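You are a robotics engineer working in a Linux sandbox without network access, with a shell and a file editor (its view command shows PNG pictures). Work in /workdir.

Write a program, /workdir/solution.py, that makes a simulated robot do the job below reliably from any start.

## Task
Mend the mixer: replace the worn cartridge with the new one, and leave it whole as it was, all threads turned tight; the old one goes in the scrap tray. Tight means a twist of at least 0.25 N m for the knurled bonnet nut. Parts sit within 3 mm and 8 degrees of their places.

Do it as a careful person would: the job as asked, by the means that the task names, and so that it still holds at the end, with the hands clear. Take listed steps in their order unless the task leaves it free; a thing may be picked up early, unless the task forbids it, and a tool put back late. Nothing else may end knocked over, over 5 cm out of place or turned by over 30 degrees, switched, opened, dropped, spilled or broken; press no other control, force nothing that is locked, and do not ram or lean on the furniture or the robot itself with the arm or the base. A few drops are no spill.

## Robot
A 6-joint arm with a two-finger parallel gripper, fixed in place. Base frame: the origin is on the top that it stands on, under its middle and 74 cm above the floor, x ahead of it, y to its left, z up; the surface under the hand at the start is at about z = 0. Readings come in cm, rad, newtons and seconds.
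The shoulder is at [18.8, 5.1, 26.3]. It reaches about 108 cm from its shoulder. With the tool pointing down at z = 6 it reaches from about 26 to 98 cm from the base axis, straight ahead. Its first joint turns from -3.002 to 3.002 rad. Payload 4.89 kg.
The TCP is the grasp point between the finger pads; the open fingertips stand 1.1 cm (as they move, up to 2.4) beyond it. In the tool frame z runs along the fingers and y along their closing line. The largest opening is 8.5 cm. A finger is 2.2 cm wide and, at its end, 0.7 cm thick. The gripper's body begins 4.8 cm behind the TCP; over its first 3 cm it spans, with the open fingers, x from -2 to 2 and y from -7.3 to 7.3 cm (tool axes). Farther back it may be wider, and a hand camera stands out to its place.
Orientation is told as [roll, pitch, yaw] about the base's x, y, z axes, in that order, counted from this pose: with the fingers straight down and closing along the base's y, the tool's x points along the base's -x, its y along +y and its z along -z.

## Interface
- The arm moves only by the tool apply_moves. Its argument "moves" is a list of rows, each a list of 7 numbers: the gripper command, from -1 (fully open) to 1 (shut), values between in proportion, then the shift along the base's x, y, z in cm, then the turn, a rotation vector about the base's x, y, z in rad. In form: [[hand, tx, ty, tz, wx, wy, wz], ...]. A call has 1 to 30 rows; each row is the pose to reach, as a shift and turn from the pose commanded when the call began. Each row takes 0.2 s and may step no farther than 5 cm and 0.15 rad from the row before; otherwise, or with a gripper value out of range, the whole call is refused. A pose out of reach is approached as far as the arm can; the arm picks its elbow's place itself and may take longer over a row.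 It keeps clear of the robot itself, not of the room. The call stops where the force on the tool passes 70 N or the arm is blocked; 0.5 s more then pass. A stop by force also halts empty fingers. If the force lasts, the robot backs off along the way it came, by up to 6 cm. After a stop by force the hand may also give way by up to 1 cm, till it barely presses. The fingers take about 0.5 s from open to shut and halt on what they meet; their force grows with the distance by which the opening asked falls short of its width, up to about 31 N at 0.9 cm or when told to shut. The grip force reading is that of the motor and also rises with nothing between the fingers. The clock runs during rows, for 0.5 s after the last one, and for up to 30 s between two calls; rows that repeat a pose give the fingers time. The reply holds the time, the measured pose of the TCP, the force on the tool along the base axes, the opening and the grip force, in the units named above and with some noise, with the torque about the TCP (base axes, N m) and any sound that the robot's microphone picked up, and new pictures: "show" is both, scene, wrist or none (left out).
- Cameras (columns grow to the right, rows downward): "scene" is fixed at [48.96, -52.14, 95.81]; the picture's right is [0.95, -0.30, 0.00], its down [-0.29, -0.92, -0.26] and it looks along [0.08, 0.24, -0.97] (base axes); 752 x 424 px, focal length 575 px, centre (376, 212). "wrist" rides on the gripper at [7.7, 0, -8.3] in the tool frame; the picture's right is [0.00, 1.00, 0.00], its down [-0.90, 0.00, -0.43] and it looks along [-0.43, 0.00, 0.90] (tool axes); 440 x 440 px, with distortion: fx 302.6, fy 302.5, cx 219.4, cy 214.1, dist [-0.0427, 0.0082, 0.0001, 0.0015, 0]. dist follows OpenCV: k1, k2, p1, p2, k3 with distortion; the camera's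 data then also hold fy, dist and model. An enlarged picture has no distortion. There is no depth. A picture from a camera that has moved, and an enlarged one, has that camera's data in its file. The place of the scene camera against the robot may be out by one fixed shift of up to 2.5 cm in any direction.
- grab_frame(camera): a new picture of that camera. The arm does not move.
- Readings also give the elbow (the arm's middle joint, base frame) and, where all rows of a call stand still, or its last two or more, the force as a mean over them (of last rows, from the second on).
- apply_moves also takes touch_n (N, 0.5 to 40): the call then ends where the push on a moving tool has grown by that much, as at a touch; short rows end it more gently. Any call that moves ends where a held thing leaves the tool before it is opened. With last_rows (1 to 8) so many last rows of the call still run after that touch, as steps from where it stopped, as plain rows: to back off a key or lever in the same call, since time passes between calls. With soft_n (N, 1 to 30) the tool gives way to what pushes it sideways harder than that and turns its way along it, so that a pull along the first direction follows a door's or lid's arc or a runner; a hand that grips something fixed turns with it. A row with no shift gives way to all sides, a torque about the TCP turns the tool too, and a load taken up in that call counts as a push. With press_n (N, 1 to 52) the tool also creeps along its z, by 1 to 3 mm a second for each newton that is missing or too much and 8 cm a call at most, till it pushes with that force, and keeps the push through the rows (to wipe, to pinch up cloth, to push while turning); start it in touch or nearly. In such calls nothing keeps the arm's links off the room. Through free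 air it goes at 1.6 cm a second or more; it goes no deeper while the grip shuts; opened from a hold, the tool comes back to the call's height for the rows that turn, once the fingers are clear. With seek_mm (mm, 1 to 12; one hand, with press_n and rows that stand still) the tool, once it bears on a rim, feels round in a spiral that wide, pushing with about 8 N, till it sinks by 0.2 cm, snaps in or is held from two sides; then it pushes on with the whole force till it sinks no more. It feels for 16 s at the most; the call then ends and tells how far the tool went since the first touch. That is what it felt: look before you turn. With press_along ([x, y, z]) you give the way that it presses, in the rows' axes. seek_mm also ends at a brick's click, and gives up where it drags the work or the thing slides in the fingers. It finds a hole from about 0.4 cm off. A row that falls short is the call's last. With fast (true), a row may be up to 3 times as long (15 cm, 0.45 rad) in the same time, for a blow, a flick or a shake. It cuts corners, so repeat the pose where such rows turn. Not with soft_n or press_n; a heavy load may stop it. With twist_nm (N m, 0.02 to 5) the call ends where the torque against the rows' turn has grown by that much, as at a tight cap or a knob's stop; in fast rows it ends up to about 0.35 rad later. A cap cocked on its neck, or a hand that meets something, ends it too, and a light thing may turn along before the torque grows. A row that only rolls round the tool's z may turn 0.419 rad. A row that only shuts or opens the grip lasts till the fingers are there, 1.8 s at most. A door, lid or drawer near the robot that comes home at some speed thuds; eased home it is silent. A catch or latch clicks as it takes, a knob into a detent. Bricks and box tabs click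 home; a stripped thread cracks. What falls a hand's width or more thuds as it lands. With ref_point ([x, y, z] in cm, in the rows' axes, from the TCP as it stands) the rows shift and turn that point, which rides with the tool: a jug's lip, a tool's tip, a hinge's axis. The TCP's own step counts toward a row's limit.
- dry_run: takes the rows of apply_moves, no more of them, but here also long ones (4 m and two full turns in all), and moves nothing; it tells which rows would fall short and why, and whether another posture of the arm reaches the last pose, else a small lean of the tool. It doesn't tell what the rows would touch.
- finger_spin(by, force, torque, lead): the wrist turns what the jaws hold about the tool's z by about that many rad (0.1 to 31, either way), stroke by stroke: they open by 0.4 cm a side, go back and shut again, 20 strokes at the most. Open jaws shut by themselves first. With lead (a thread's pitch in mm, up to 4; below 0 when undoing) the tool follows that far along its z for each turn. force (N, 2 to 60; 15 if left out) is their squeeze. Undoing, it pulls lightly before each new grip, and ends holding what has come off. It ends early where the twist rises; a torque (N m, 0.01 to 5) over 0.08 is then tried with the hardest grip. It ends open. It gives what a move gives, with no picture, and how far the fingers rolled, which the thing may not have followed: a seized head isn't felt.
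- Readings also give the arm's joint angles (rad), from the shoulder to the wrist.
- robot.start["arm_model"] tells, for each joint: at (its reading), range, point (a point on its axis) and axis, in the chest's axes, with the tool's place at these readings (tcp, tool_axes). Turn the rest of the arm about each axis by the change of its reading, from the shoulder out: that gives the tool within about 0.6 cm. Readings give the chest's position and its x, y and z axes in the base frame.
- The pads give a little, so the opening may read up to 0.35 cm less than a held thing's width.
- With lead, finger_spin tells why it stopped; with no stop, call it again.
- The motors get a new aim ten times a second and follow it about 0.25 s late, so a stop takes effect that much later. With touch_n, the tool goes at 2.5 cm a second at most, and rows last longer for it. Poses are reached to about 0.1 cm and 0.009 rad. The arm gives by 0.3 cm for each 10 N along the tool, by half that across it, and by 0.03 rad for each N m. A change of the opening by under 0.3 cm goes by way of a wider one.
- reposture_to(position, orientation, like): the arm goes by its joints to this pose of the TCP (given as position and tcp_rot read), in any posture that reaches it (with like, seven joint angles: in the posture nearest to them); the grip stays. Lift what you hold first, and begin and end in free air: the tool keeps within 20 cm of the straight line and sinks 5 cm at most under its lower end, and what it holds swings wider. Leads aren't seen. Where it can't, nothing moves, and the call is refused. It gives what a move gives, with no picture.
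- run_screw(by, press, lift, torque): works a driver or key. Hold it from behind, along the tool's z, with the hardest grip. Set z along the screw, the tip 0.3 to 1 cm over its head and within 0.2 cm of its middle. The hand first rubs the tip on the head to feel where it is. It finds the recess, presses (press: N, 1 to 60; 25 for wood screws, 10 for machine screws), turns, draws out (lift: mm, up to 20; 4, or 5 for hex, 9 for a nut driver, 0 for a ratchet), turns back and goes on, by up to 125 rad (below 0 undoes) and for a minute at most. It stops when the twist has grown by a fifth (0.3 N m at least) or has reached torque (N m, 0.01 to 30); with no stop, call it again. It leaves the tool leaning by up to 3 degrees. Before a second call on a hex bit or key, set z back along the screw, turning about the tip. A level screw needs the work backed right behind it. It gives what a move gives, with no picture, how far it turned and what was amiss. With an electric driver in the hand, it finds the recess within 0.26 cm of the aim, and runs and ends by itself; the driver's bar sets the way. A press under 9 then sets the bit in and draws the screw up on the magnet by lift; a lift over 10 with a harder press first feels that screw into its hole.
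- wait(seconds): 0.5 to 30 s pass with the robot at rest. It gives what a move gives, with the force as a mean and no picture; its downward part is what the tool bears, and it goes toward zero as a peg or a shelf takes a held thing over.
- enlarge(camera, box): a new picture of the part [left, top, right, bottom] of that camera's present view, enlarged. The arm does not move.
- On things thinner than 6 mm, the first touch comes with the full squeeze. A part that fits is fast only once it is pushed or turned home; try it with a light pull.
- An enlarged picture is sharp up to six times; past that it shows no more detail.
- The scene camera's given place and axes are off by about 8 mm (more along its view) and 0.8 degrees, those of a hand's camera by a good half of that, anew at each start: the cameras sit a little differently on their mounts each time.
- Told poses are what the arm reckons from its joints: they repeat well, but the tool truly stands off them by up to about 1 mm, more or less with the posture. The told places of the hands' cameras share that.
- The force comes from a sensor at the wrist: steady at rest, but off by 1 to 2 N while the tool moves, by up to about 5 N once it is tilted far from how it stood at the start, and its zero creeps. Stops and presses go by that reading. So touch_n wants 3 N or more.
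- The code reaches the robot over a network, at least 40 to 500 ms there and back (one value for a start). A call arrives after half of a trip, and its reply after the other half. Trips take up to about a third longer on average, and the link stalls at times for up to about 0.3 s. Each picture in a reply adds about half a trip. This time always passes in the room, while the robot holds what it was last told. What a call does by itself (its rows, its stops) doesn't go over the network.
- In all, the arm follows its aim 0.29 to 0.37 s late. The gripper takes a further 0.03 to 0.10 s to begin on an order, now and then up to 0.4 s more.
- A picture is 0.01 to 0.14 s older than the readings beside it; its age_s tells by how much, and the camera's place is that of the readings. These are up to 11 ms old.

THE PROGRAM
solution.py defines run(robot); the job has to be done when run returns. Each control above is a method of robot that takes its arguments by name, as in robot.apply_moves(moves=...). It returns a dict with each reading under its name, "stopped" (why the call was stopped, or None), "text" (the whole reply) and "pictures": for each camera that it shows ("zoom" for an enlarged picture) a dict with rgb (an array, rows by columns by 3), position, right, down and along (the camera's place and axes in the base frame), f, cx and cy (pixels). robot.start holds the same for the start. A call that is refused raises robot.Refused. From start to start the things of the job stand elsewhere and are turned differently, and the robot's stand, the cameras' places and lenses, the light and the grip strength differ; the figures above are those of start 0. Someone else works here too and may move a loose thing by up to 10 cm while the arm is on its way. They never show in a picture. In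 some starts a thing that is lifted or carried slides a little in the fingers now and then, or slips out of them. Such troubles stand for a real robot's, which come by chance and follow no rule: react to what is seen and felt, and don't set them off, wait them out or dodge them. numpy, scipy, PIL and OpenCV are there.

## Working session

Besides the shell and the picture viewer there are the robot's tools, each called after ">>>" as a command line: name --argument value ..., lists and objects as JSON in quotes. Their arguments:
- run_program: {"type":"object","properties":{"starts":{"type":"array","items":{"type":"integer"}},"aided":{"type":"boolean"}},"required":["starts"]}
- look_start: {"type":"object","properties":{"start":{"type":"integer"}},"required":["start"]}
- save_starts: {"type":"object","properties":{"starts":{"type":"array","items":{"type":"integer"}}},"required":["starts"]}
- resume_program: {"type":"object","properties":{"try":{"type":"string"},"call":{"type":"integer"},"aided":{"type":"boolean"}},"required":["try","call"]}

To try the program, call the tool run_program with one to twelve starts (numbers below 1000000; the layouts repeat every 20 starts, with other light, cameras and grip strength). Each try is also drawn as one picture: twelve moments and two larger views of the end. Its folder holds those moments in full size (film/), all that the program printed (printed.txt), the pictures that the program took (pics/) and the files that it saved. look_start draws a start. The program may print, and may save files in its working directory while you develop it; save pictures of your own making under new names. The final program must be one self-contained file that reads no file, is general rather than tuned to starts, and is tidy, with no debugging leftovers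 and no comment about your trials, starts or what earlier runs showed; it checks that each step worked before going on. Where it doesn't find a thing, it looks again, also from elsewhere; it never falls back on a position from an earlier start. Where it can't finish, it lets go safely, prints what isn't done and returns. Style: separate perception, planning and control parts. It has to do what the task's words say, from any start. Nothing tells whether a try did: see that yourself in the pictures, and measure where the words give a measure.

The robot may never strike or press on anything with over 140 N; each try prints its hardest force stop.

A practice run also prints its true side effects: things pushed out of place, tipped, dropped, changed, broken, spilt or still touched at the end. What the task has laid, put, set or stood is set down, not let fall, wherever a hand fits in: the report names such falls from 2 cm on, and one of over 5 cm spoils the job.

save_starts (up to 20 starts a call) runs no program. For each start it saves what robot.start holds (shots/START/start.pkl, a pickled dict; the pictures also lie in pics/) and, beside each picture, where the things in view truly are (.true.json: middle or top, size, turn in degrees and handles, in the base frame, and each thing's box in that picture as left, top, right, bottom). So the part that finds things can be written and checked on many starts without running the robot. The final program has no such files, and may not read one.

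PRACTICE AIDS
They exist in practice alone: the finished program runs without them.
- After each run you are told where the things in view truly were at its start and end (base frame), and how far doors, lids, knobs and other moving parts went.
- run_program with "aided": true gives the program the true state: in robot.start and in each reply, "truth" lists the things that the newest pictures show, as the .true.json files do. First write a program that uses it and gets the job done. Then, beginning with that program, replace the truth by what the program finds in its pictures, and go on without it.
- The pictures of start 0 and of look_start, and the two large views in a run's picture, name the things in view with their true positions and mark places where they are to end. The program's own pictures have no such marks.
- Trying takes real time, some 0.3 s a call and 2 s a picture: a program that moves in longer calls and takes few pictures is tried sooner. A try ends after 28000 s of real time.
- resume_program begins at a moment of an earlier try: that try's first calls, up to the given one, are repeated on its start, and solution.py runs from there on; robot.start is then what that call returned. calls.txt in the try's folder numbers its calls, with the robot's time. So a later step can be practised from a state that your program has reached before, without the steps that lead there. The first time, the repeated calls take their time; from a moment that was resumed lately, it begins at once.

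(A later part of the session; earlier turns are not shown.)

```bash
cd /workdir && sed -n 30,160p src/c_percept.py; cat src/d_mixer.py
```

```text
        self.log = np.log(self.rgb + 6)
        hue = self.log[..., ::2] - self.log[..., 1:2]
        if cast is None:
            greenish = (hue @ [1.2, 0.8] < -0.2) & (hue.max(-1) < 0.1) & (self.rgb[..., 1] > 45)
            cast = np.median(hue[greenish], 0) - BENCH_HUE if greenish.mean() > 0.02 else np.zeros(2)
        self.cast = cast
        self.redness, self.blueness = np.moveaxis(hue - cast.astype(np.float32), -1, 0)
        self.clear = np.ones(self.redness.shape, np.uint8)
        self._jaws, self._colours, self._edges = None, {}, None

    def remount(self, mount):
        """Corrects the told place of the camera by a shift and a turn in the camera's own axes."""
        self.camera = self.told @ Place(mount[:3], turned(mount[3:]))
        return self

    def hide(self, points):
        """Marks the pixels that a convex body covers."""
        cv2.fillConvexPoly(self.clear, cv2.convexHull(np.round(self.project(points)).astype(np.int32)), 0)

    def hide_fingers(self, hand, opening):
        """Marks the pixels that the fingers cover."""
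        self._jaws = hand, opening
        tip, gap = fingertips(opening) + 0.1, opening / 2 - 0.15
        pad = [(x, gap + y, tip - z) for x in (-1.25, 1.25) for y, z in ((0, 0), (0.9, 0), (2, 4), (0, 4))]
        link = [(x, y, z) for x in (-1.6, 1.6)
                for y, z in ((gap + 0.5, tip - 1.6), (gap + 1.8, tip - 1.6), (8, -5), (0, -6), (gap, tip - 4))]
        for piece, side in itertools.product((pad, link), (1, -1)):
            self.hide(hand(np.array(piece) * [1, side, 1]))
        return self

    def sees(self, points):
        """Which points are in the picture and not behind a finger."""
        pixels = self.project(points)
        seen = sample(self.clear, pixels) > 0.9
        if self._jaws is not None:
            hand, opening = self._jaws
            between = np.abs(hand.inverse(points)[..., 1]) < opening / 2 - 0.1
            seen |= between & ((pixels > 0) & (pixels < self.size - 1)).all(-1)
        return seen

    def project(self, points):
        local = self.camera.inverse(points)
        xy = local[..., :2] / np.maximum(local[..., 2:], 0.1)
        if self.dist is not None:
            k1, k2, p1, p2, _ = self.dist
            x, y = np.clip(xy[..., 0], -1.2, 1.2), np.clip(xy[..., 1], -1.2, 1.2)
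            r2 = x * x + y * y
            xy = xy * (1 + k1 * r2 + k2 * r2 * r2)[..., None] + np.stack(
                [2 * p1 * x * y + p2 * (r2 + 2 * x * x), p1 * (r2 + 2 * y * y) + 2 * p2 * x * y], -1)
        return self.middle + self.focal * xy

    def on_level(self, pixel, z):
        """The point at height z that a pixel shows."""
        xy = (np.asarray(pixel, float) - self.middle) / self.focal
        if self.dist is not None:
            xy = cv2.undistortPoints(xy.reshape(1, 1, 2), np.eye(3), np.asarray(self.dist, float)).ravel()
        ray = self.camera.axes @ np.r_[xy, 1.0]
        return self.camera.origin + ray * (z - self.camera.origin[2]) / min(ray[2], -1e-3)

    def scale(self, point):
        """Pixels per cm at a point."""
        return self.focal[0] / max(self.camera.inverse(point)[2], 0.1)

    def across(self, points, tangents):
        """The directions in the picture across lines through the points."""
        return unit(self.project(points + 0.01 * tangents) - self.project(points))[:, ::-1] * [1, -1]

    def colour(self, name):
        """How surely each pixel has the colour, from 0 to 1."""
        if name not in self._colours:
            r, b = self.redness, self.blueness
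            margins = {
                "bench": (-r - 0.12, r + 0.8, 0.06 - b, (b + 0.45) / 2),
                "red": (r - 0.14, (b + 0.12 + 0.25 * r) / 2, (0.3 - b) / 2),
                "orange": ((r - 0.25) / 2, (-b - 0.02 - 0.25 * r) / 2, (r + 0.55 * b) / 2),
                "blue": ((b - 0.2) / 2, (b - r - 0.3) / 2),
                "brass": ((-b - 0.22) / 2, r + 0.02, (-0.6 * b - r) / 2),
                "white": (r + 0.12, 0.3 - r, (0.2 - b) / 2, (b + 0.35) / 2),
                "chrome": (r + 0.12, 0.45 - r, (0.3 - b) / 2, (b + 0.4) / 2),
                "rust": (r + 0.02, 0.7 - r, (-b - 0.05) / 2),
            }[name]
            sure = np.clip(0.5 + np.minimum.reduce(margins) / 0.08, 0, 1)
            self._colours[name] = (sure * self.clear).astype(np.float32)
        return self._colours[name]

    @property
    def edges(self):
        if self._edges is None:
            self._edges = Edges(self)
        return self._edges


class Edges:
    """The edges of a picture, to a fraction of a pixel and with their directions."""

    BINS = 12

    def __init__(self, view):
        tone = np.sqrt(cv2.GaussianBlur(view.rgb, (0, 0), 0.7) + 4)
        slope = cv2.Sobel(tone, -1, 1, 0) + 1j * cv2.Sobel(tone, -1, 0, 1)
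        doubled = (slope * slope).sum(-1)
        strength, angle = np.sqrt(np.abs(doubled)), np.angle(doubled) / 2
        pixels = np.stack(np.meshgrid(np.arange(view.size[0]), np.arange(view.size[1])), -1)
        normals = np.stack([np.cos(angle), np.sin(angle)], -1)
        before, after = sample(strength, pixels - normals), sample(strength, pixels + normals)
        floor = np.maximum(3 * np.median(strength), 1.25 * cv2.GaussianBlur(strength, (0, 0), 3))
        ridge = (strength > before) & (strength >= after) & (strength > floor)
        offset = (after - before)[ridge] / (2 * (2 * strength - before - after)[ridge])
        self.pixels = pixels[ridge] + normals[ridge] * offset[:, None]
        self.angles = angle[ridge]
        self.distance = np.array([
            cv2.distanceTransform((~ridge | (np.abs(np.sin(angle - k * math.pi / self.BINS)) > 0.3)).astype(np.uint8),
                                  cv2.DIST_L2, 3) for k in range(self.BINS)])
        self.tree = spatial.cKDTree(self._key(self.pixels, self.angles))

    @staticmethod
    def _key(pixels, angles):
        return np.c_[pixels, 6 * np.cos(2 * angles), 6 * np.sin(2 * angles)]

    def gaps(self, pixels, normals):
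        """How far the nearest edge of about the same direction is from each pixel."""
        bins = np.round(np.arctan2(normals[:, 1], normals[:, 0]) * self.BINS / math.pi).astype(int) % self.BINS
        index = np.clip(pixels + 0.5, 0, np.array(self.distance.shape[:0:-1]) - 1).astype(np.int32)
        return self.distance[bins, index[..., 1], index[..., 0]] + np.abs(pixels - index).max(-1)

    def nearest(self, pixels, normals, reach):
        """The nearest edge point of about the same direction for each pixel, and whether it is within reach."""
        if not len(self.pixels):
            return pixels, np.zeros(len(pixels), bool)
        angles = np.arctan2(normals[:, 1], normals[:, 0])
        index = self.tree.query(self._key(pixels, angles))[1]


def find_plate(view, grid, yaws):
    """The mixer's plate, two red strips beside a pale middle on the green: (score, middle, yaw up to half a turn)."""
    pixels = grid.pixels(view, PLATE_TOP)
    red, bench, orange = (sample(view.colour(name), pixels) for name in ("red", "bench", "orange"))
    pale = np.clip(sample(view.clear, pixels) - red - bench - orange, 0, 1)
    offsets = Grid((0, 0), 10, grid.cell).xy
    best = (0.0, None, None)
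    for yaw in yaws:
        along, across = np.abs(offsets @ heading(yaw)), offsets @ heading(yaw + QUARTER)
        outside = np.maximum(along - PLATE_HALF[0], np.abs(across) - PLATE_HALF[1])
        strips = [mean_over(red, (outside < -0.1) & (side * across > 4.4)) for side in (1, -1)]
        score = ((np.minimum(*strips) + strips[0] + strips[1]) / 3
                 * mean_over(bench, (outside > 0.3) & (outside < 2))
                 * mean_over(pale, (outside < -0.4) & (np.abs(across) < 4.1)))
        value, middle = grid.peak(score)
        if value > best[0]:
            best = (value, middle, yaw)
    return best


def steepest_fall(field, pixels, normals, reach):
    """Where the field falls most steeply along each normal, near each pixel: (pixels, falls)."""
    steps = np.arange(-reach - 2, reach + 2.1, 0.5)
    values = sample(field, pixels[:, None] + normals[:, None] * steps[:, None])
    fall = -ndimage.gaussian_filter1d(values, 2.0, axis=1, order=1, mode="nearest")
    rows, k = np.arange(len(pixels)), fall[:, 4:-4].argmax(1) + 4
    before, peak, after = fall[rows, k - 1], fall[rows, k], fall[rows, k + 1]
    shift = steps[k] + 0.5 * np.clip((after - before) / (2 * (2 * peak - before - after) + 1e-9), -1, 1)
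    return pixels + normals * shift[:, None], peak


def plate_outline(view, middle, yaw):
    """Points of the plate's outline in its own frame, with where the picture has them and their normals."""
    eye = Place.upright(at(middle, 0), yaw).inverse(view.camera.origin)
    points, tangents = [], []
    for axis, side in itertools.product((0, 1), (1, -1)):
        for along in np.arange(-PLATE_HALF[1 - axis] + 0.3, PLATE_HALF[1 - axis] - 0.2, 0.2):
            if axis == 1 or abs(along) > 4.5:
                point = np.array([along, along, PLATE_TOP / (2 if side * eye[axis] > PLATE_HALF[axis] else 1)])
                point[axis] = side * PLATE_HALF[axis]
                points.append(point)
                tangents.append(side * np.cross(np.eye(3)[axis], UP))
    points, tangents = np.array(points), np.array(tangents)
    guess = np.r_[middle, 0.0, yaw]
    for reach in (0.45, 0.15):
        place = Place.upright(guess[:3], guess[3])
        normals = view.across(place(points), tangents @ place.axes.T)
        pixels, fall = steepest_fall(view.redness, view.project(place(points)), normals, reach * view.scale(guess[:3]))
        good = ((fall > 0.01) & (sample(view.colour("red"), pixels - 5 * normals) > 0.5)
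                & (sample(view.colour("bench"), pixels + 6 * normals) > 0.5))
        if good.sum() < 40:
            return None
        found = points[good], pixels[good], normals[good]
        guess = optimize.least_squares(lambda p, edge: outline_misses(view, Place.upright(p[:3], p[3]), *edge),
                                       guess, args=(found,), loss="soft_l1", f_scale=0.5).x
    return found


def outline_misses(view, place, points, pixels, normals):
    return ((view.project(place(points)) - pixels) * normals).sum(1)


def find_dots(view, near, radius):
    """The pixels of the lever's red and blue dot, if they are within the radius of a point at their height."""
    spots = []
    for name, channel in (("red", 0), ("blue", 2)):
        count, labels, stats, middles = cv2.connectedComponentsWithStats((view.colour(name) > 0.5).astype(np.uint8))
        tint = view.rgb[..., channel] - view.rgb[..., 1] * math.exp(view.cast[channel // 2])
        spots.append([])
        for k in range(1, count):
            point = view.on_level(middles[k], near[2])
            compact = stats[k, 4] > 0.5 * max(stats[k, 2:4]) ** 2
            if compact and apart(point, near) < radius and 0.03 < stats[k, 4] / view.scale(point) ** 2 < 0.3:
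                weight = np.clip(tint / max(np.median(tint[labels == k]), 1) - 0.3, 1e-3, 0.5)
                weight *= cv2.dilate((labels == k).astype(np.uint8), np.ones((5, 5)))
                spots[-1].append(np.array(ndimage.center_of_mass(weight))[::-1])

    def mismatch(pair):
        return abs(apart(*(view.on_level(pixel, near[2]) for pixel in pair)) - apart(*DOTS))

    best = min(itertools.product(*spots), key=mismatch, default=None)
    return np.array(best) if best is not None and mismatch(best) < 0.15 else None


def calibrate(views, middle, yaw):
    """Fits the mixer's place and the hand camera's mounting error to views from all round the whole mixer."""
    on_top = DOTS + LEVER.seat * UP
    dots = [find_dots(view, at(middle, on_top[0, 2]), 3.5) for view in views]
    sides = [(view.on_level(pair[1], 0) - view.on_level(pair[0], 0))[:2] @ heading(yaw + QUARTER)
             for view, pair in zip(views, dots) if pair is not None]
    if len(sides) < 4:
        return None
    yaw += 0.0 if np.median(sides) > 0 else math.pi
    outlines = []
    for view in views:
        score, spot, turn = find_plate(view, Grid(middle, 12, 0.2), yaw + np.radians(np.arange(-8, 9, 2)))
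        outlines.append(plate_outline(view, spot, turn) if score > 0.1 else None)
    if sum(edge is not None for edge in outlines) < 4:
        return None

    def misses(p):
        place, result = Place.upright(at(p, 0), p[2]), [p[3:6] / 2, p[6:9] / 0.05]
        for view, pair, edge in zip(views, dots, outlines):
            view.remount(p[3:9])
            if pair is not None:
                result.append(3 * (view.project(place(on_top)) - pair).ravel())
            if edge is not None:
                result.append(0.5 * outline_misses(view, place, *edge))
        return np.concatenate(result)

    fit = optimize.least_squares(misses, np.r_[middle, yaw, np.zeros(6)], loss="soft_l1", x_scale="jac")
    if np.median(np.abs(fit.fun)) > 0.6:
        return None
    return Place.upright(at(fit.x, 0), fit.x[2]), fit.x[3:]
```

```bash
cd /workdir && cat src/e_plan.py
```

```text
# ======================================================================================
# Planning
# ======================================================================================

FINGER_ROOM = 1.8       # how much wider than a part the fingers open round it
RETREAT = 5.0           # how far the hand draws back from a part that it has let go
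LOOK_HEIGHT = 18.5
SURVEY_HEIGHT = 33.0
TALLEST = 27.0          # the height taken for whatever hides the bench and is not known


class Kinematics:
    """The arm's chain of joints, from the model that the robot tells."""

    def __init__(self, start):
        model = start["arm_model"]
        chest = Place(np.array(start["chest position"]), np.array(start["chest axes"]).T)
        self.zero, self.limits = np.array(model["at"]), np.array(model["range"])
        self.points, self.directions = chest(model["point"]), np.array(model["axis"]) @ chest.axes.T
        self.tool = chest @ Place(np.array(model["tcp"]), np.array(model["tool_axes"]).T)

    def forward(self, joints):
        """The tool's place, and a point and the direction of every joint axis."""
        moved, points, directions = Place.upright(np.zeros(3)), [], []
        for angle, point, direction in zip(joints - self.zero, self.points, self.directions):
            points.append(moved(point))
            directions.append(moved.axes @ direction)
            moved = moved.swung(angle * directions[-1], points[-1])
        return moved @ self.tool, np.array(points), np.array(directions)

    def solve(self, joints, pose):
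        """The joint angles near the given ones that reach the pose, or None."""
        for _ in range(15):
            tool, points, directions = self.forward(joints)
            miss = np.r_[pose.point - tool.origin, 30 * cv2.Rodrigues(pose.axes @ tool.axes.T)[0].ravel()]
            if np.abs(miss).max() < 0.05:
                return joints
            jacobian = np.vstack([np.cross(directions, tool.origin - points).T, 30 * directions.T])
            step = np.linalg.solve(jacobian.T @ jacobian + 0.1 * np.eye(len(joints)), jacobian.T @ miss)
            joints = joints + step * min(1.0, 0.5 / np.abs(step).max())
        return None

    def follow(self, joints, start, end):
        """The joint angles after a straight move between two poses, or None if it passes a limit."""
        steps = math.ceil(max(np.linalg.norm(end.point - start.point) / 8,
                              abs(end.yaw - start.yaw) / 0.8, abs(end.tilt - start.tilt) / 0.2, 1))
        movable = self.limits[:, 1] > self.limits[:, 0]
        for k in range(steps):
            joints = self.solve(joints, start.toward(end, (k + 1) / steps))
            if joints is None:
                return None
            room = np.minimum(joints - self.limits[:, 0], self.limits[:, 1] - joints)[movable].min()
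            if room < (0.12 if k == steps - 1 else 0.03):
                return None
        return joints

    def reach(self, joints, start, end):
        """The end pose, wound the shortest way that the wrist allows, with its joint angles; or None."""
        nearest = end.wound_near(start.yaw)
        for pose in (nearest, replace(end, yaw=nearest.yaw - math.copysign(TURN, nearest.yaw - start.yaw))):
            reached = self.follow(joints, start, pose)
            if reached is not None:
                return pose, reached
        return None


def hand_boxes(opening):
    """Boxes in the tool frame that hold the pads, the fingers' links, the gripper, the camera and the wrist."""
    tip, gap = fingertips(opening), opening / 2
    fingers = np.array([[(-PAD_HALF, gap, tip - 3.8), (PAD_HALF, gap + 0.8, tip)],
                        [(-1.4, gap + 0.7, -4.8), (1.4, gap + 3.1, tip - 2.0)]])
    body = [[(-2, -7.3, -7.8), (2, 7.3, -4.8)], [(-4, -6.5, -11), (4, 6.5, -7.8)],
            [(3, -2.4, -12.5), (10, 2.4, -7.2)], [(-4.6, -4.6, -29), (4.6, 4.6, -11)]]
    return np.vstack([fingers, np.sort(fingers * [1, -1, 1], axis=1), body])


@functools.lru_cache(maxsize=None)
def hand_points(opening):
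    """Points on the faces of those boxes."""
    points = []
    for low, high in hand_boxes(opening):
        filled = np.array(list(itertools.product(*(np.linspace(a, b, math.ceil((b - a) / 1.3) + 1)
                                                   for a, b in zip(low, high)))))
        points.append(filled[((filled == low) | (filled == high)).any(1)])
    return np.vstack(points)


def widened(heights, cells):
    return cv2.dilate(heights, cv2.getStructuringElement(cv2.MORPH_ELLIPSE, (2 * cells + 1, 2 * cells + 1)))


class Bench:
    """What is known of the bench: where the job's things are, and how high anything else may reach."""

    def __init__(self, mixer):
        self.mixer, self.tray = mixer, None
        self.places = {part: self.seat(part) for part in (LEVER, DOME, NUT, WORN)}
        self.grid = Grid(mixer.origin, 50, 0.5)
        self.shunned = np.zeros(self.grid.xy.shape[:2], bool)       # spots that turned out not to be free
        self.missed = []                                            # poses that the hand did not get to
        self.headroom = 0.0                                         # grows whenever the hand meets something
        along, across = np.moveaxis(self._local(mixer), -1, 0)
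        self.fixed = np.maximum.reduce([
            2 * PLATE_TOP * (np.abs(self._local(mixer)) < PLATE_HALF).all(-1),
            SPOUT_TOP * ((along > 0) & (along < SPOUT_REACH) & (np.abs(across) < SPOUT_HALF)),
            BODY_TOP * (self.grid.distance(mixer.origin) < BODY_RADIUS)]).astype(np.float32)
        self.other = np.where(widened(self.fixed, 3) > 0, 0, TALLEST).astype(np.float32)

    def _local(self, place):
        return (self.grid.xy - place.origin[:2]) @ place.axes[:2, :2]

    def _part_heights(self, part):
        heights, points = np.zeros_like(self.fixed), self.places[part](part.hull)
        np.maximum.at(heights, self.grid.index(points), points[:, 2])
        return heights

    def _tray_heights(self):
        inside = (TRAY_HALF - np.abs(self._local(self.tray))).min(-1)
        return np.select([inside > 0.4, inside > -0.2], [TRAY_FLOOR - 0.3, TRAY_TOP], 0).astype(np.float32)

    def seat(self, part):
        return self.mixer.shifted(part.seat * UP)

    def on_mixer(self, place, within=BODY_RADIUS):
        return apart(place.origin, self.mixer.origin) < within and place.origin[2] > WORN.seat - 1

    def in_tray(self, part):
        points = self.tray.inverse(self.places[part](part.hull))
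        return (np.abs(points[:, :2]) < TRAY_HALF).all() and points[:, 2].min() < TRAY_FLOOR + 0.8

    def note(self, part, place):
        self.places[part] = place
        self.other[widened(self._part_heights(part), 4) > 0] = 0

    def note_tray(self, place):
        self.tray = place
        self.other[widened(self._tray_heights(), 4) > 0] = 0

    def carve(self, view):
        """Lowers the map wherever the view sees the bare bench through it."""
        green = cv2.medianBlur(view.colour("bench"), 5)
        for z in np.arange(0, TALLEST, 1.5):
            self.other[(self.other > z) & (sample(green, self.grid.pixels(view, z)) > 0.7)] = z
        self.other = cv2.morphologyEx(self.other, cv2.MORPH_OPEN, np.ones((3, 3)))

    def known(self, without):
        """The heights of the mixer, the tray and the parts but one."""
        layers = [self.fixed] + [self._part_heights(part) for part in self.places if part is not without]
        return np.maximum.reduce(layers + ([self._tray_heights()] if self.tray else []))

    def beyond(self):
        """How far each cell is from the stretch of bench that has been seen round the mixer."""
        labels = ndimage.label(ndimage.binary_opening(self.other == 0, iterations=2))[0]
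        return ndimage.distance_transform_edt(labels != labels[self.grid.index(self.mixer.origin)]) * self.grid.cell

    def ruled_out(self):
        """The cells where no missing part is sought: off the bench, on the mixer's top and on the known parts."""
        taken = (self.grid.distance(self.mixer.origin) < BODY_RADIUS + 1) | (self.beyond() > 4)
        for part in self.places:
            if not self.on_mixer(self.places[part]):
                taken |= widened(self._part_heights(part), 2) > 0
        return taken


@dataclass(frozen=True)
class Grip:
    """A way to take a part: the poses at which the fingers shut in turn, and the tilt at which to put it down."""
    poses: tuple
    width: float
    room: float = FINGER_ROOM
    tilt_after: float = 0.0


class Planner:
    """Chooses poses for dealing with one part, for the bench and the arm as they are now.

    `held` is the part's place in the tool frame while it is in the fingers.
    """

    def __init__(self, bench, arm, part, held):
        self.bench, self.arm, self.part, self.held = bench, arm, part, held
        self.known = bench.known(without=part)
        self.solid, self.doubtful = widened(self.known, 1), widened(bench.other, 1)
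        self.close = widened(np.maximum(self.known, bench.other), 4)
        self.under_wrist = widened(np.maximum(self.known, 0.6 * bench.other), 11)

    def crowding(self, pose, opening, held=None):
        """How much the hand is hemmed in at the pose; infinite if it or what it holds meets a known thing."""
        points = pose.place(hand_points(opening))
        if held is not None:
            points = np.vstack([points, (pose.place @ held)(self.part.hull) + 0.3 * UP])
        index, z = self.bench.grid.index(points), points[:, 2]
        if (z < self.solid[index]).any():
            return math.inf
        return (1.5 * math.sqrt((z < self.doubtful[index]).sum()) + 0.2 * math.sqrt((z < self.close[index]).sum())
                + 8 * sum(pose.resembles(other) for other in self.bench.missed))

    def route(self, end):
        """Two poses on the way to above a pose: as far up as the hand and its load need, and then across."""
        start, height = self.arm.pose, 0.0
        body = (hand_points(FULL_OPENING) if self.held is None
                else np.vstack([hand_points(4.0), self.held(self.part.hull)]))
        for share in np.linspace(0, 1, 25):
            points = start.toward(end, share).at_height(0).place(body)
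            height = max(height, (self.close[self.bench.grid.index(points)] - points[:, 2]).max())
        height += self.bench.headroom + (1.5 if self.held is None else 3.0)
        return start.at_height(max(height, start.point[2])), end.at_height(max(height, end.point[2]))

    def within_reach(self, pose):
        """Whether the arm gets to the pose, and keeps its wrist off the bench and the mixer there."""
        reached = self.arm.reach(pose)
        if reached is None:
            return False
        end, joints = reached
        corners = np.vstack([self.arm.kinematics.forward(joints)[1][3:-1], pose.backed(HAND_LENGTH).point])
        links = np.linspace(corners[:-1], corners[1:], 8).reshape(-1, 3)
        if (links[:, 2] < self.under_wrist[self.bench.grid.index(links)] + 7).any():
            return False
        lifted, across = self.route(end)
        return self.arm.would_pass([lifted.toward(across, share) for share in np.linspace(0, 1, 7)] + [end])

    def first_within_reach(self, options, poses=lambda option: [option]):
        """Of pairs (cost, option), the cheapest option whose poses are all within reach, or None."""
        ranked = sorted((entry for entry in options if entry[0] < math.inf), key=lambda entry: entry[0])
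        return next((option for _, option in ranked if all(map(self.within_reach, poses(option)))), None)

    def ventures(self, pose):
        """Whether some of the hand is over ground that has not been seen, where a wall may stand."""
        return self.bench.beyond()[self.bench.grid.index(pose.place(hand_points(FULL_OPENING)))].max() > 3

    def lookouts(self, point):
        """Two poses over or beside a point, a quarter turn apart, from which the camera has a free sight of it."""
        options, inward = [], unit(self.bench.mixer.origin[:2] - point[:2])
        for aside, yaw in itertools.product((0, 5, 10), self.arm.pose.yaw + np.arange(-4, 4) * TURN / 8):
            poses = [Pose(at(point[:2] + aside * inward, LOOK_HEIGHT), yaw + turn) for turn in (0, QUARTER)]
            if any((point[:2] - pose.point[:2]) @ heading(pose.yaw) < -5 for pose in poses):
                continue
            sight = np.vstack([np.linspace(at(point, 3), pose.place(CAMERA_POINT), 20) for pose in poses])
            hidden = (sight[:, 2] < widened(self.known, 5)[self.bench.grid.index(sight)]).sum()
            crowded = sum(self.crowding(pose, FULL_OPENING) for pose in poses)
            options.append((hidden + 0.3 * (crowded + aside) + 0.2 * abs(yaw - self.arm.pose.yaw), poses))
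        return self.first_within_reach(options, lambda poses: poses)

    def grip_pose(self, place, yaw, tilt, height, width):
        """The pose at which the pads take the part at a height on its axis, or as near to that as they may go."""
        axes, tip = Pose(place.origin, yaw, tilt).axes, fingertips(width)
        point = place(height * UP) - axes @ ((tip - 0.8) * UP)
        lowest = point[2] - tip * math.cos(tilt) - PAD_HALF * abs(math.sin(tilt))
        floor = place(self.part.hull)[:, 2].min() + (self.part.spare if place.slant < 0.5 else 0.25)
        return Pose(point + max(floor - lowest, 0) * UP, yaw, tilt)

    def grip_options(self, place, tilts):
        """The poses at which the part fits between the pads, each with its width there."""
        if 0.5 < place.slant < math.pi - 0.5:
            yaws = math.atan2(place.axes[1, 2], place.axes[0, 2]) + np.array([0, math.pi])
        else:
            yaws = place.yaw + np.arange(0, TURN, QUARTER if self.part is NEW else TURN / 16)
        waists = [(0.0, self.part.width)] if place.slant < 0.5 else self.part.waists
        for yaw, tilt, (height, width) in itertools.product(yaws, tilts, waists):
            pose, boxes = self.grip_pose(place, yaw, tilt, height, width), hand_boxes(width + 0.3)
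            hull = (pose.place.inverse @ place)(self.part.hull)[:, None]
            if not ((hull > boxes[:, 0] - 0.15 * AHEAD) & (hull < boxes[:, 1] + 0.15 * AHEAD)).all(-1).any():
                yield pose, width

    def carrying_grip(self, place):
        """A grip from straight above that is fit for taking the part where it belongs, or None.

        A first grip across the final one centres the part in the hand, where there is room for it.
        """
        if place.slant > 0.1 and self.part is not WORN:
            return None
        options = []
        for pose, width in self.grip_options(place, [0.0]):
            cost = self.crowding(pose, width + FINGER_ROOM) + 0.1 * abs(wrap(pose.yaw - self.arm.pose.yaw))
            if self.part is LEVER:
                cost += 3 * abs(math.sin(pose.yaw - place.yaw)) + 0.5 * abs(wrap(pose.yaw - place.yaw))
            if self.part is not WORN and self.arm.reach(self.fitting_pose(pose.place.inverse @ place)) is None:
                continue
            options.append((cost + 4, Grip((pose,), width)))
            for turn in (QUARTER, -QUARTER) if self.part in (NEW, NUT, DOME) else ():
                across = replace(pose, yaw=pose.yaw + turn)
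                options.append((cost + self.crowding(across, width + FINGER_ROOM)
                                + self.crowding(pose.toward(across, 0.5), width + FINGER_ROOM) / 2,
                                Grip((across, pose), width)))
        options = [(cost, grip) for cost, grip in options if cost < math.inf and self.arm.can_roll(grip.poses)]
        return self.first_within_reach(options, lambda grip: grip.poses)

    def righting_grip(self, place):
        """A grip by which the part can be stood on a free spot, or else laid there on its side; or None."""
        tilts, options = np.radians(np.arange(-40, 71, 10)), []

        def awkwardness(held, tilt):
            hand = Pose(np.zeros(3), 0.0, tilt).place
            after = hand @ held
            lowest = after(self.part.hull)[:, 2].min()
            poised = after(self.part.middle)[2] - lowest + 20 * max(lowest - hand(hand_points(4.0))[:, 2].min(), 0)
            askew = max(after.slant, 0.15) if after.slant < 0.45 else 1.2 + 3 * min(abs(after.slant - QUARTER), 0.25)
            return 10 * askew + poised + (tilt - 0.2) ** 2

        for pose, width in self.grip_options(place, tilts):
            held = pose.place.inverse @ place
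            cost, tilt_after = min((awkwardness(held, tilt) + (pose.tilt - 0.2) ** 2, tilt) for tilt in tilts)
            for lift, room in ((0.0, FINGER_ROOM), (0.5, FINGER_ROOM), (0.0, 0.7), (0.5, 0.7)):
                options.append((cost + 2 * lift - 3 * room + self.crowding(pose.raised(lift), width + room),
                                Grip((pose.raised(lift),), width, room, tilt_after)))
        return self.first_within_reach(options, lambda grip: grip.poses)

    def _setting_pose(self, xy, yaw, tilt, floor):
        """The pose at which the held part, or else a fingertip, just touches a level with its middle over a point."""
        hand = Pose(np.zeros(3), yaw, tilt).place
        lowest = min((hand @ self.held)(self.part.hull)[:, 2].min(), hand(hand_points(4.0))[:, 2].min() - 0.05)
        return Pose(at(xy[:2] - (hand @ self.held)(self.part.middle)[:2], floor - lowest), yaw, tilt)

    def _setting_options(self, spots, tilt, floor):
        for (cost, xy), turn in itertools.product(spots, np.arange(-6, 6) * TURN / 12):
            pose = self._setting_pose(xy, self.arm.pose.yaw + turn, tilt, floor)
            opening = round(self.arm.width + FINGER_ROOM, 1)
            crowded = self.crowding(pose.raised(0.2), opening, self.held) + self.crowding(pose.backed(RETREAT), FULL_OPENING)
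            yield cost + 0.3 * abs(turn) + crowded, pose

    def parking_pose(self, tilt):
        """A pose that puts the held part on a roomy spot of the bench, not far from the mixer; or None."""
        grid = self.bench.grid
        to_known = ndimage.distance_transform_edt((self.known == 0) & ~self.bench.shunned) * grid.cell
        to_other = ndimage.distance_transform_edt(self.bench.other == 0) * grid.cell
        from_mixer, from_arm = grid.distance(self.bench.mixer.origin), grid.distance(self.arm.kinematics.points[0])
        room = self.part.radius + 1.5
        cost = (np.maximum(room + 3.5 - to_known, 0) + 0.6 * np.maximum(13 - to_other, 0)
                + np.maximum(14 - from_mixer, 0) + 0.15 * from_mixer + 0.05 * grid.distance(self.arm.pose.point)
                + 0.5 * np.maximum(np.abs(from_arm - 58) - 18, 0))
        cost[(to_known < room) | (to_other < room)] = math.inf
        spots = []
        while len(spots) < 12 and cost.min() < math.inf:
            merit, xy = grid.peak(-cost)
            spots.append((-merit, xy))
            cost[grid.distance(xy) < 5] = math.inf
        return self.first_within_reach(self._setting_options(spots, tilt, 0.0))

    def scrapping_pose(self):
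        """A pose that puts the held part in the tray, or None."""
        spots = [(0.5 * math.hypot(x, 2 * y), self.bench.tray((x, y, 0))) for x in (0, -2, 2) for y in (0, -1, 1)]
        return self.first_within_reach(self._setting_options(spots, level_tilt(self.held), TRAY_FLOOR))

    def fitting_pose(self, held):
        """The pose at which the held part is in its seat."""
        tilt = level_tilt(held)
        yaw = self.bench.mixer.yaw
        if self.part is not NUT:
            yaw -= (Pose(np.zeros(3), 0.0, tilt).place @ held).yaw
        hand = Pose(np.zeros(3), yaw, tilt)
        return replace(hand, point=self.bench.seat(self.part).origin - hand.place(held.origin))


def level_tilt(held):
    """The hand's tilt that makes up for a small swing of the held part between the pads."""
    tilt = math.atan2(held.axes[0, 2], -held.axes[2, 2])
    return tilt if 0.025 < abs(tilt) < 0.5 else 0.0
```

```bash
cd /workdir && cat src/f_control.py; sed -n 1,230p src/g_job.py
```

```text
# ======================================================================================
# Control
# ======================================================================================

FELL_SHORT = "it fell short"


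class Arm:
    """Moves the hand to poses in the base frame, and keeps the latest readings."""

    def __init__(self, robot):
        self.robot = robot
        self.kinematics = Kinematics(robot.start)
        self.grip = -1.0
        self.sounds = []
        self._read(robot.start)
        self._adopt_measured(0.0)

    def _read(self, reply):
        self.angles = reply["tcp_rot"]
        self.hand = Place(np.array(reply["position"], float),
                          Rotation.from_euler("xyz", self.angles).as_matrix() @ FINGERS_DOWN)
        self.joints = np.array(reply["joint angles"], float)
        self.twist, self.width = reply["moment"][2], reply["width"]
        self.stopped = reply["stopped"] or ""
        self.sounds += re.findall(r"[a-z]+", str(reply.get("heard") or ""))

    def _adopt_measured(self, yaw):
        """After a stop the robot aims at where it is; the yaw tells roughly how the wrist is wound."""
        self.aim = self.hand
        tilt = self.angles[1] if abs(self.angles[1]) > 0.02 else 0.0
        self.pose = Pose(self.hand.origin, self.angles[2], tilt).wound_near(yaw)

    def _row(self, start, end, share=1.0):
        turn = Rotation.from_matrix(end.axes @ start.axes.T).as_rotvec()
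        return [float(v) for v in (self.grip, *(share * (end.origin - start.origin)), *(share * turn))]

    def _send(self, poses, **options):
        """One call through the poses. The robot's own aim is tracked, since rows are relative to it."""
        start, end = self.pose, poses[-1]
        self._read(self.robot.apply_moves(moves=[self._row(self.aim, pose.place) for pose in poses], **options))
        way = end.point - start.point
        if not self.stopped and np.linalg.norm(end.point - self.hand.origin) > 1.0:
            self.stopped = FELL_SHORT
        if "row's line" in self.stopped and way @ way > 1e-4:
            end = start.toward(end, (self.hand.origin - start.point) @ way / (way @ way))
        elif self.stopped or "press_n" in options:
            self._adopt_measured((start.yaw + end.yaw) / 2)
            return
        self.pose, self.aim = end, end.place

    def reach(self, pose):
        return self.kinematics.reach(self.joints, self.pose, pose)

    def can_roll(self, poses):
        """Whether the wrist, once at the first pose, can turn on to the last."""
        reached = self.reach(poses[0])
        low, high = self.kinematics.limits[-1]
        return reached is not None and low + 0.15 < reached[1][-1] + poses[0].yaw - poses[-1].yaw < high - 0.15

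    def would_pass(self, poses):
        """Asks the robot whether it gets through the poses; it also knows where it would meet itself."""
        rows = [self._row(self.aim, pose.place) for pose in poses]
        for row, pose in zip(rows, poses):
            turn = pose.yaw - self.pose.yaw
            if abs(turn) > 2 and row[6] * turn < 0:     # the wrist takes the long way round
                row[4:] = [value * (1 - TURN / math.hypot(*row[4:])) for value in row[4:]]
        reply = self.robot.dry_run(moves=rows)
        if "every row is in reach" not in reply["text"]: print("dry", pose.point.round(1), round(pose.yaw - self.pose.yaw, 2), round(pose.tilt, 2), reply["text"])  #DEV
        return "every row is in reach" in reply["text"]

    def glide(self, end, step=3.0, turn=0.14, rest=0, **options):
        """Goes straight to the pose, with its yaw as it is wound. Tells whether it arrived."""
        start = self.pose
        angle = math.hypot(end.yaw - start.yaw, end.tilt - start.tilt)
        count = math.ceil(max(np.linalg.norm(end.point - start.point) / step, angle / turn, 1))
        poses = [start.toward(end, (k + 1) / count) for k in range(count)] + [end] * rest
        per_call = min(30, int(3.0 / max(angle / count, 0.01)))
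        for first in range(0, len(poses), per_call):
            self._send(poses[first:first + per_call], **options)
            if self.stopped:
                return False
        return True

    def roll(self, yaw):
        """Turns the empty, upright hand on the spot, at the wrist's own pace."""
        return self.glide(replace(self.pose, yaw=yaw), turn=0.38)

    def settle(self):
        """Takes out the last fraction of a millimetre between the hand, in free air, and its pose."""
        for _ in range(3):
            row = self._row(self.hand, self.pose.place, 0.7)
            if math.hypot(*row[1:3]) < 0.02 and math.hypot(*row[4:]) < 0.004:
                return
            self._read(self.robot.apply_moves(moves=[row]))

    def seek(self, reach_mm):
        """Feels round in a spiral, pressing lightly, till what the hand holds sinks."""
        self._read(self.robot.apply_moves(moves=[[self.grip, 0, 0, 0, 0, 0, 0]] * 2, press_n=5, seek_mm=reach_mm))
        self._adopt_measured(self.pose.yaw)

    def preset(self, opening):
        """Sets the opening that the fingers take during the next move."""
        self.grip = float(np.clip(1 - 2 * opening / FULL_OPENING, -1, 1))

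    def fingers(self, opening):
        self.preset(opening)
        self._send([self.pose])

    def squeeze(self, width):
        """Touches a thing of that width, then grips it with the whole force.

        Round a ring the fingers are told to shut no farther than that takes, so that they spare what is inside it.
        """
        self.fingers(width)
        self.fingers(width - 1.4 if width > 3 else 0.0)

    @property
    def empty(self):
        """Whether the fingers have shut as far as they were told."""
        return self.width < (1 - self.grip) * FULL_OPENING / 2 + 0.4

    def pause(self, seconds=0.5):
        self._read(self.robot.wait(seconds=seconds))

    def wrist_range(self):
        """The lowest and the highest yaw that the upright hand can take on this spot."""
        low, high = self.kinematics.limits[-1]
        middle = self.pose.yaw + self.joints[-1]
        return middle - high + 0.2, middle - low - 0.2


class Eyes:
    """Takes pictures, and applies what is known of the hand's camera to them."""

    def __init__(self, robot, arm):
        self.robot, self.arm = robot, arm
        self.first = View(robot.start["pictures"]["wrist"])
        self.on_hand = arm.hand.inverse @ self.first.told
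        self.mount, self.cast = np.zeros(6), None

    def _view(self, picture):
        return View(picture, self.cast).remount(self.mount).hide_fingers(self.arm.hand, self.arm.width)

    def scene(self):
        return View(self.robot.grab_frame(camera="scene")["pictures"]["scene"])

    def wide(self):
        return self._view(self.robot.grab_frame(camera="wrist")["pictures"]["wrist"])

    def close_up(self, point, radius):
        """An enlarged view of what lies within the radius of a point."""
        camera = self.arm.hand @ self.on_hand @ Place(self.mount[:3], turned(self.mount[3:]))
        local, size = camera.inverse(point), self.first.size
        half = min(size.min() // 2, round(self.first.focal[0] * radius / local[2]))
        middle = np.clip(np.round(self.first.middle + self.first.focal * local[:2] / local[2]), half, size - half)
        box = [int(v) for v in (*(middle - half), *(middle + half))]
        return self._view(self.robot.enlarge(camera="wrist", box=box)["pictures"]["zoom"])


class Hand:
    """Takes the hand about the bench, and grips, watches and lets go of parts."""

    def __init__(self, arm, eyes, bench):
        self.arm, self.eyes, self.bench = arm, eyes, bench
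        self.part = self.held = None        # the part in the fingers, and its place in the tool frame

    def planner(self, part=None):
        return Planner(self.bench, self.arm, part or self.part, self.held)

    @property
    def load(self):
        """The place of the held part in the base frame."""
        return self.arm.hand @ self.held

    def hold(self, part, held):
        self.part, self.held = part, held
        self.arm.sounds.clear()

    def _part_with(self):
        self.bench.places[self.part] = self.load
        self.part = self.held = None

    def check_load(self):
        """Looks at the held part and takes note of any slide. Tells whether it was recognised."""
        if self.arm.empty:
            self._part_with()
            raise Setback("it slipped out of the fingers")
        view = self.eyes.close_up(self.load(self.part.height / 2 * UP), 4.5)
        sighting = find_held(self.part, self.load, view, self.arm.hand)
        dbg("held", self.part, sighting, [view], self.arm.hand)  #DEV
        if sighting.sure:
            self.held = self.arm.hand.inverse @ sighting.place
        return sighting.sure

    def try_move(self, pose, **options):
        """Goes straight to the pose, and tells whether it arrived."""
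        width = self.arm.width
        arrived = self.arm.glide(pose, **options)
        alarm = "left the tool" in self.arm.stopped
        if self.part and (alarm or "thud" in self.arm.sounds or self.arm.empty or self.arm.width < width - 0.3):
            self.arm.pause(1.5)
            self.arm.sounds.clear()
            self.check_load()
            return self.try_move(pose, **options) if alarm else arrived
        return arrived

    def move(self, pose, **options):
        if not self.try_move(pose, **options):
            if self.arm.stopped != FELL_SHORT:
                self.bench.headroom = min(self.bench.headroom + 3, 6)
            raise Setback(f"the arm did not arrive ({self.arm.stopped})")

    def travel(self, pose):
        """Goes up as far as needed, and across to above the pose. Gives the pose as the wrist is then wound."""
        reached = self.arm.reach(pose)
        if reached is None:
            raise Setback("a pose is out of the arm's reach")
        planner = self.planner()
        lifted, across = planner.route(reached[0])
        if lifted.point[2] > self.arm.pose.point[2]:
            self.move(lifted, step=2.0)
        if planner.ventures(across):
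            print("ventures", across.point.round(1))  #DEV
            self.move(across, step=1.5, touch_n=10)
        else:
            self.move(across)
        return reached[0]

    def grasp(self, grip):
        """Lowers the open fingers round a part and shuts them, at each of the grip's poses."""
        opening = grip.width + grip.room
        self.arm.preset(opening)
        self.bench.missed.append(grip.poses[0])
        first = self.travel(grip.poses[0])
        if not any(self.try_move(first, step=0.4, touch_n=push) or self.arm.hand.origin[2] < first.point[2] + 0.4
                   for push in (6, 4)):
            raise Setback("the fingers met something on their way down")
        self.bench.missed.pop()
        for pose in grip.poses:
            if pose is not grip.poses[0]:
                self.arm.fingers(opening)
                self.arm.roll(first.yaw + pose.yaw - grip.poses[0].yaw)
            self.arm.settle()
            self.arm.squeeze(grip.width)
            if abs(self.arm.width - grip.width) > 0.3:
                width = self.arm.width
                self.arm.fingers(opening)
                raise Setback(f"the fingers shut to {width:.1f} cm and not to {grip.width:.1f} cm")

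    def release(self):
        """Opens the fingers and draws them back off the part."""
        self._part_with()
        self.arm.fingers(self.arm.width + FINGER_ROOM)
        self.move(self.arm.pose.backed(RETREAT), step=1.0)

    def set_down(self, pose):
        """From above the pose, lowers the held part till it bears and lets go. Tells whether the way was free."""
        before = self.load(self.part.hull)[:, 2].min()
        recognised = self.check_load()
        pose = pose.raised(before - self.load(self.part.hull)[:, 2].min())
        if recognised and self.arm.pose.point[2] > pose.point[2] + 5:
            self.move(pose.raised(4.0), step=1.5)
        if self.try_move(pose.raised(1.2), step=0.5, touch_n=5):
            self.try_move(pose.raised(-0.6), step=0.1, touch_n=3.5)
        elif recognised and self.check_load() and self.load(self.part.hull)[:, 2].min() > 1.5:
            return False
        self.release()
        return True


def survey_poses(arm, middle):
    """Poses from which the hand's camera sees the mixer and the bench from four sides."""
    yaws = np.mean(arm.wrist_range()) + QUARTER * np.array([1.5, 0.5, -0.5, -1.5])
    return [Pose(at(middle - 4 * heading(yaw), SURVEY_HEIGHT), yaw) for yaw in yaws]


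def fly(arm, pose):
    """Takes the hand to a pose high over everything, before the bench is known. Tells whether it arrived."""
    arm.glide(arm.pose.at_height(max(arm.pose.point[2], SURVEY_HEIGHT)))
    reached = arm.reach(pose)
    return reached is not None and arm.glide(reached[0])


def mixer_guesses(arm, eyes):
    """Points where the mixer may be: first as seen from the start, then from other poses."""
    grid = Grid((35, 0), 75, 0.5)
    for bearing in (None, -0.7, 0.0, -1.4, 0.7, 1.4):
        if bearing is None or fly(arm, Pose(at(55 * heading(bearing), 42), bearing, 0.3)):
            found = [find_plate(view, grid, spread(0, math.pi, 0.1)) for view in (eyes.scene(), eyes.wide())]
            yield from (middle for score, middle, _ in sorted(found, key=lambda entry: -entry[0]) if score > 0.04)


def study_mixer(arm, eyes, guess):
    """Looks at the mixer from all round and calibrates the camera on it. Gives its place and a survey, or None."""
    if not fly(arm, Pose(at(guess, SURVEY_HEIGHT), arm.pose.yaw)):
        return None
    score, middle, yaw = find_plate(eyes.wide(), Grid(guess, 25, 0.4), spread(0, math.pi, 0.07))
    if score < 0.08:
        return None
    survey, close_ups = [], []
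    for pose in survey_poses(arm, middle):
        if arm.glide(pose):
            survey.append((pose, eyes.wide()))
            close_ups.append(eyes.close_up(at(middle, 3), 8.5))
    if not arm.glide(Pose(at(middle, LOOK_HEIGHT), arm.pose.yaw), step=2.0):
        return None
    for pose, _ in reversed(survey):
        if arm.roll(pose.yaw):
            close_ups.append(eyes.close_up(at(middle, 5), 8.5))
    fitted = calibrate(close_ups, middle, yaw)
    if fitted is None:
        return None
    mixer, eyes.mount = fitted
    eyes.cast = np.median([view.cast for _, view in survey], 0)
    print("mixer", mixer.origin.round(2), round(math.degrees(mixer.yaw), 1))  #DEV
    return mixer, [(pose, view.remount(eyes.mount).hide_fingers(pose.place, arm.width)) for pose, view in survey]


class Scout:
    """Finds things by taking the hand's camera to where they may be."""

    def __init__(self, hand, survey):
        self.hand, self.arm, self.eyes, self.bench = hand, hand.arm, hand.eyes, hand.bench
        self.poses, self.views = zip(*survey)
        for view in self.views:
            self.bench.carve(view)
        tray = find_tray(self.views, self.bench.grid)
        if tray is not None:
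            self.bench.note_tray(tray)

    def _go(self, pose):
        if self.hand.part is None:
            self.arm.preset(FULL_OPENING)
        self.hand.travel(pose)

    def glance(self):
        """A wide view from where the hand is."""
        view = self.eyes.wide()
        if self.hand.part is not None:
            view.hide(self.hand.load(self.hand.part.hull))
        self.bench.carve(view)
        return view

    def _tour(self):
        """New views from the poses of the first survey."""
        views = []
        for pose in self.poses:
            self._go(pose)
            views.append(self.glance())
        return views

    def _wide_tour(self):
        """Views from straight above, round the mixer as far as the bench and the arm allow."""
        hub, views = Pose(self.bench.mixer((SURVEY_HEIGHT + 5) * UP), self.poses[1].yaw, 0.3), []
        for angle in spread(0, TURN, TURN / 6):
            self._go(hub)
            planner = self.hand.planner()
            poses = (replace(hub, point=hub.point + at(out * heading(angle), 0)) for out in (22, 15, 8))
            self._go(next((pose for pose in poses if not planner.ventures(pose) and planner.within_reach(pose)), hub))
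            views.append(self.glance())
        self._go(hub)
        return views

    def _close_ups(self, poses, point, radius):
        """Views of a point from poses that differ by their yaw alone."""
        self._go(poses[0])
        views = [self.eyes.close_up(point, radius)]
        reached = self.arm.reach(replace(self.arm.pose, yaw=poses[1].yaw))
        if reached is not None and self.arm.roll(reached[0].yaw):
            views.append(self.eyes.close_up(point, radius))
        return views

    def on_mixer(self, part):
        """The part's place if it is on the mixer, or None."""
        side = math.copysign(QUARTER, wrap(self.arm.pose.yaw - self.bench.mixer.yaw))
        poses = [Pose(at(self.bench.mixer.origin, LOOK_HEIGHT), self.bench.mixer.yaw + turn) for turn in (side, -side)]
        views = self._close_ups(poses, self.bench.seat(part)(part.height * UP), 4.5)
        sighting = find_on_mixer(part, views, self.bench.mixer)
        dbg("mixer", part, sighting, views)  #DEV
        return sighting.place if sighting.sure else None

    def near(self, part, spot):
        """The part's place if it rests near the spot, or None."""
        poses = self.hand.planner().lookouts(spot)
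        if poses is None:
            return None
        views = self._close_ups(poses, at(spot, part.height / 2), part.radius + 3.5)
```

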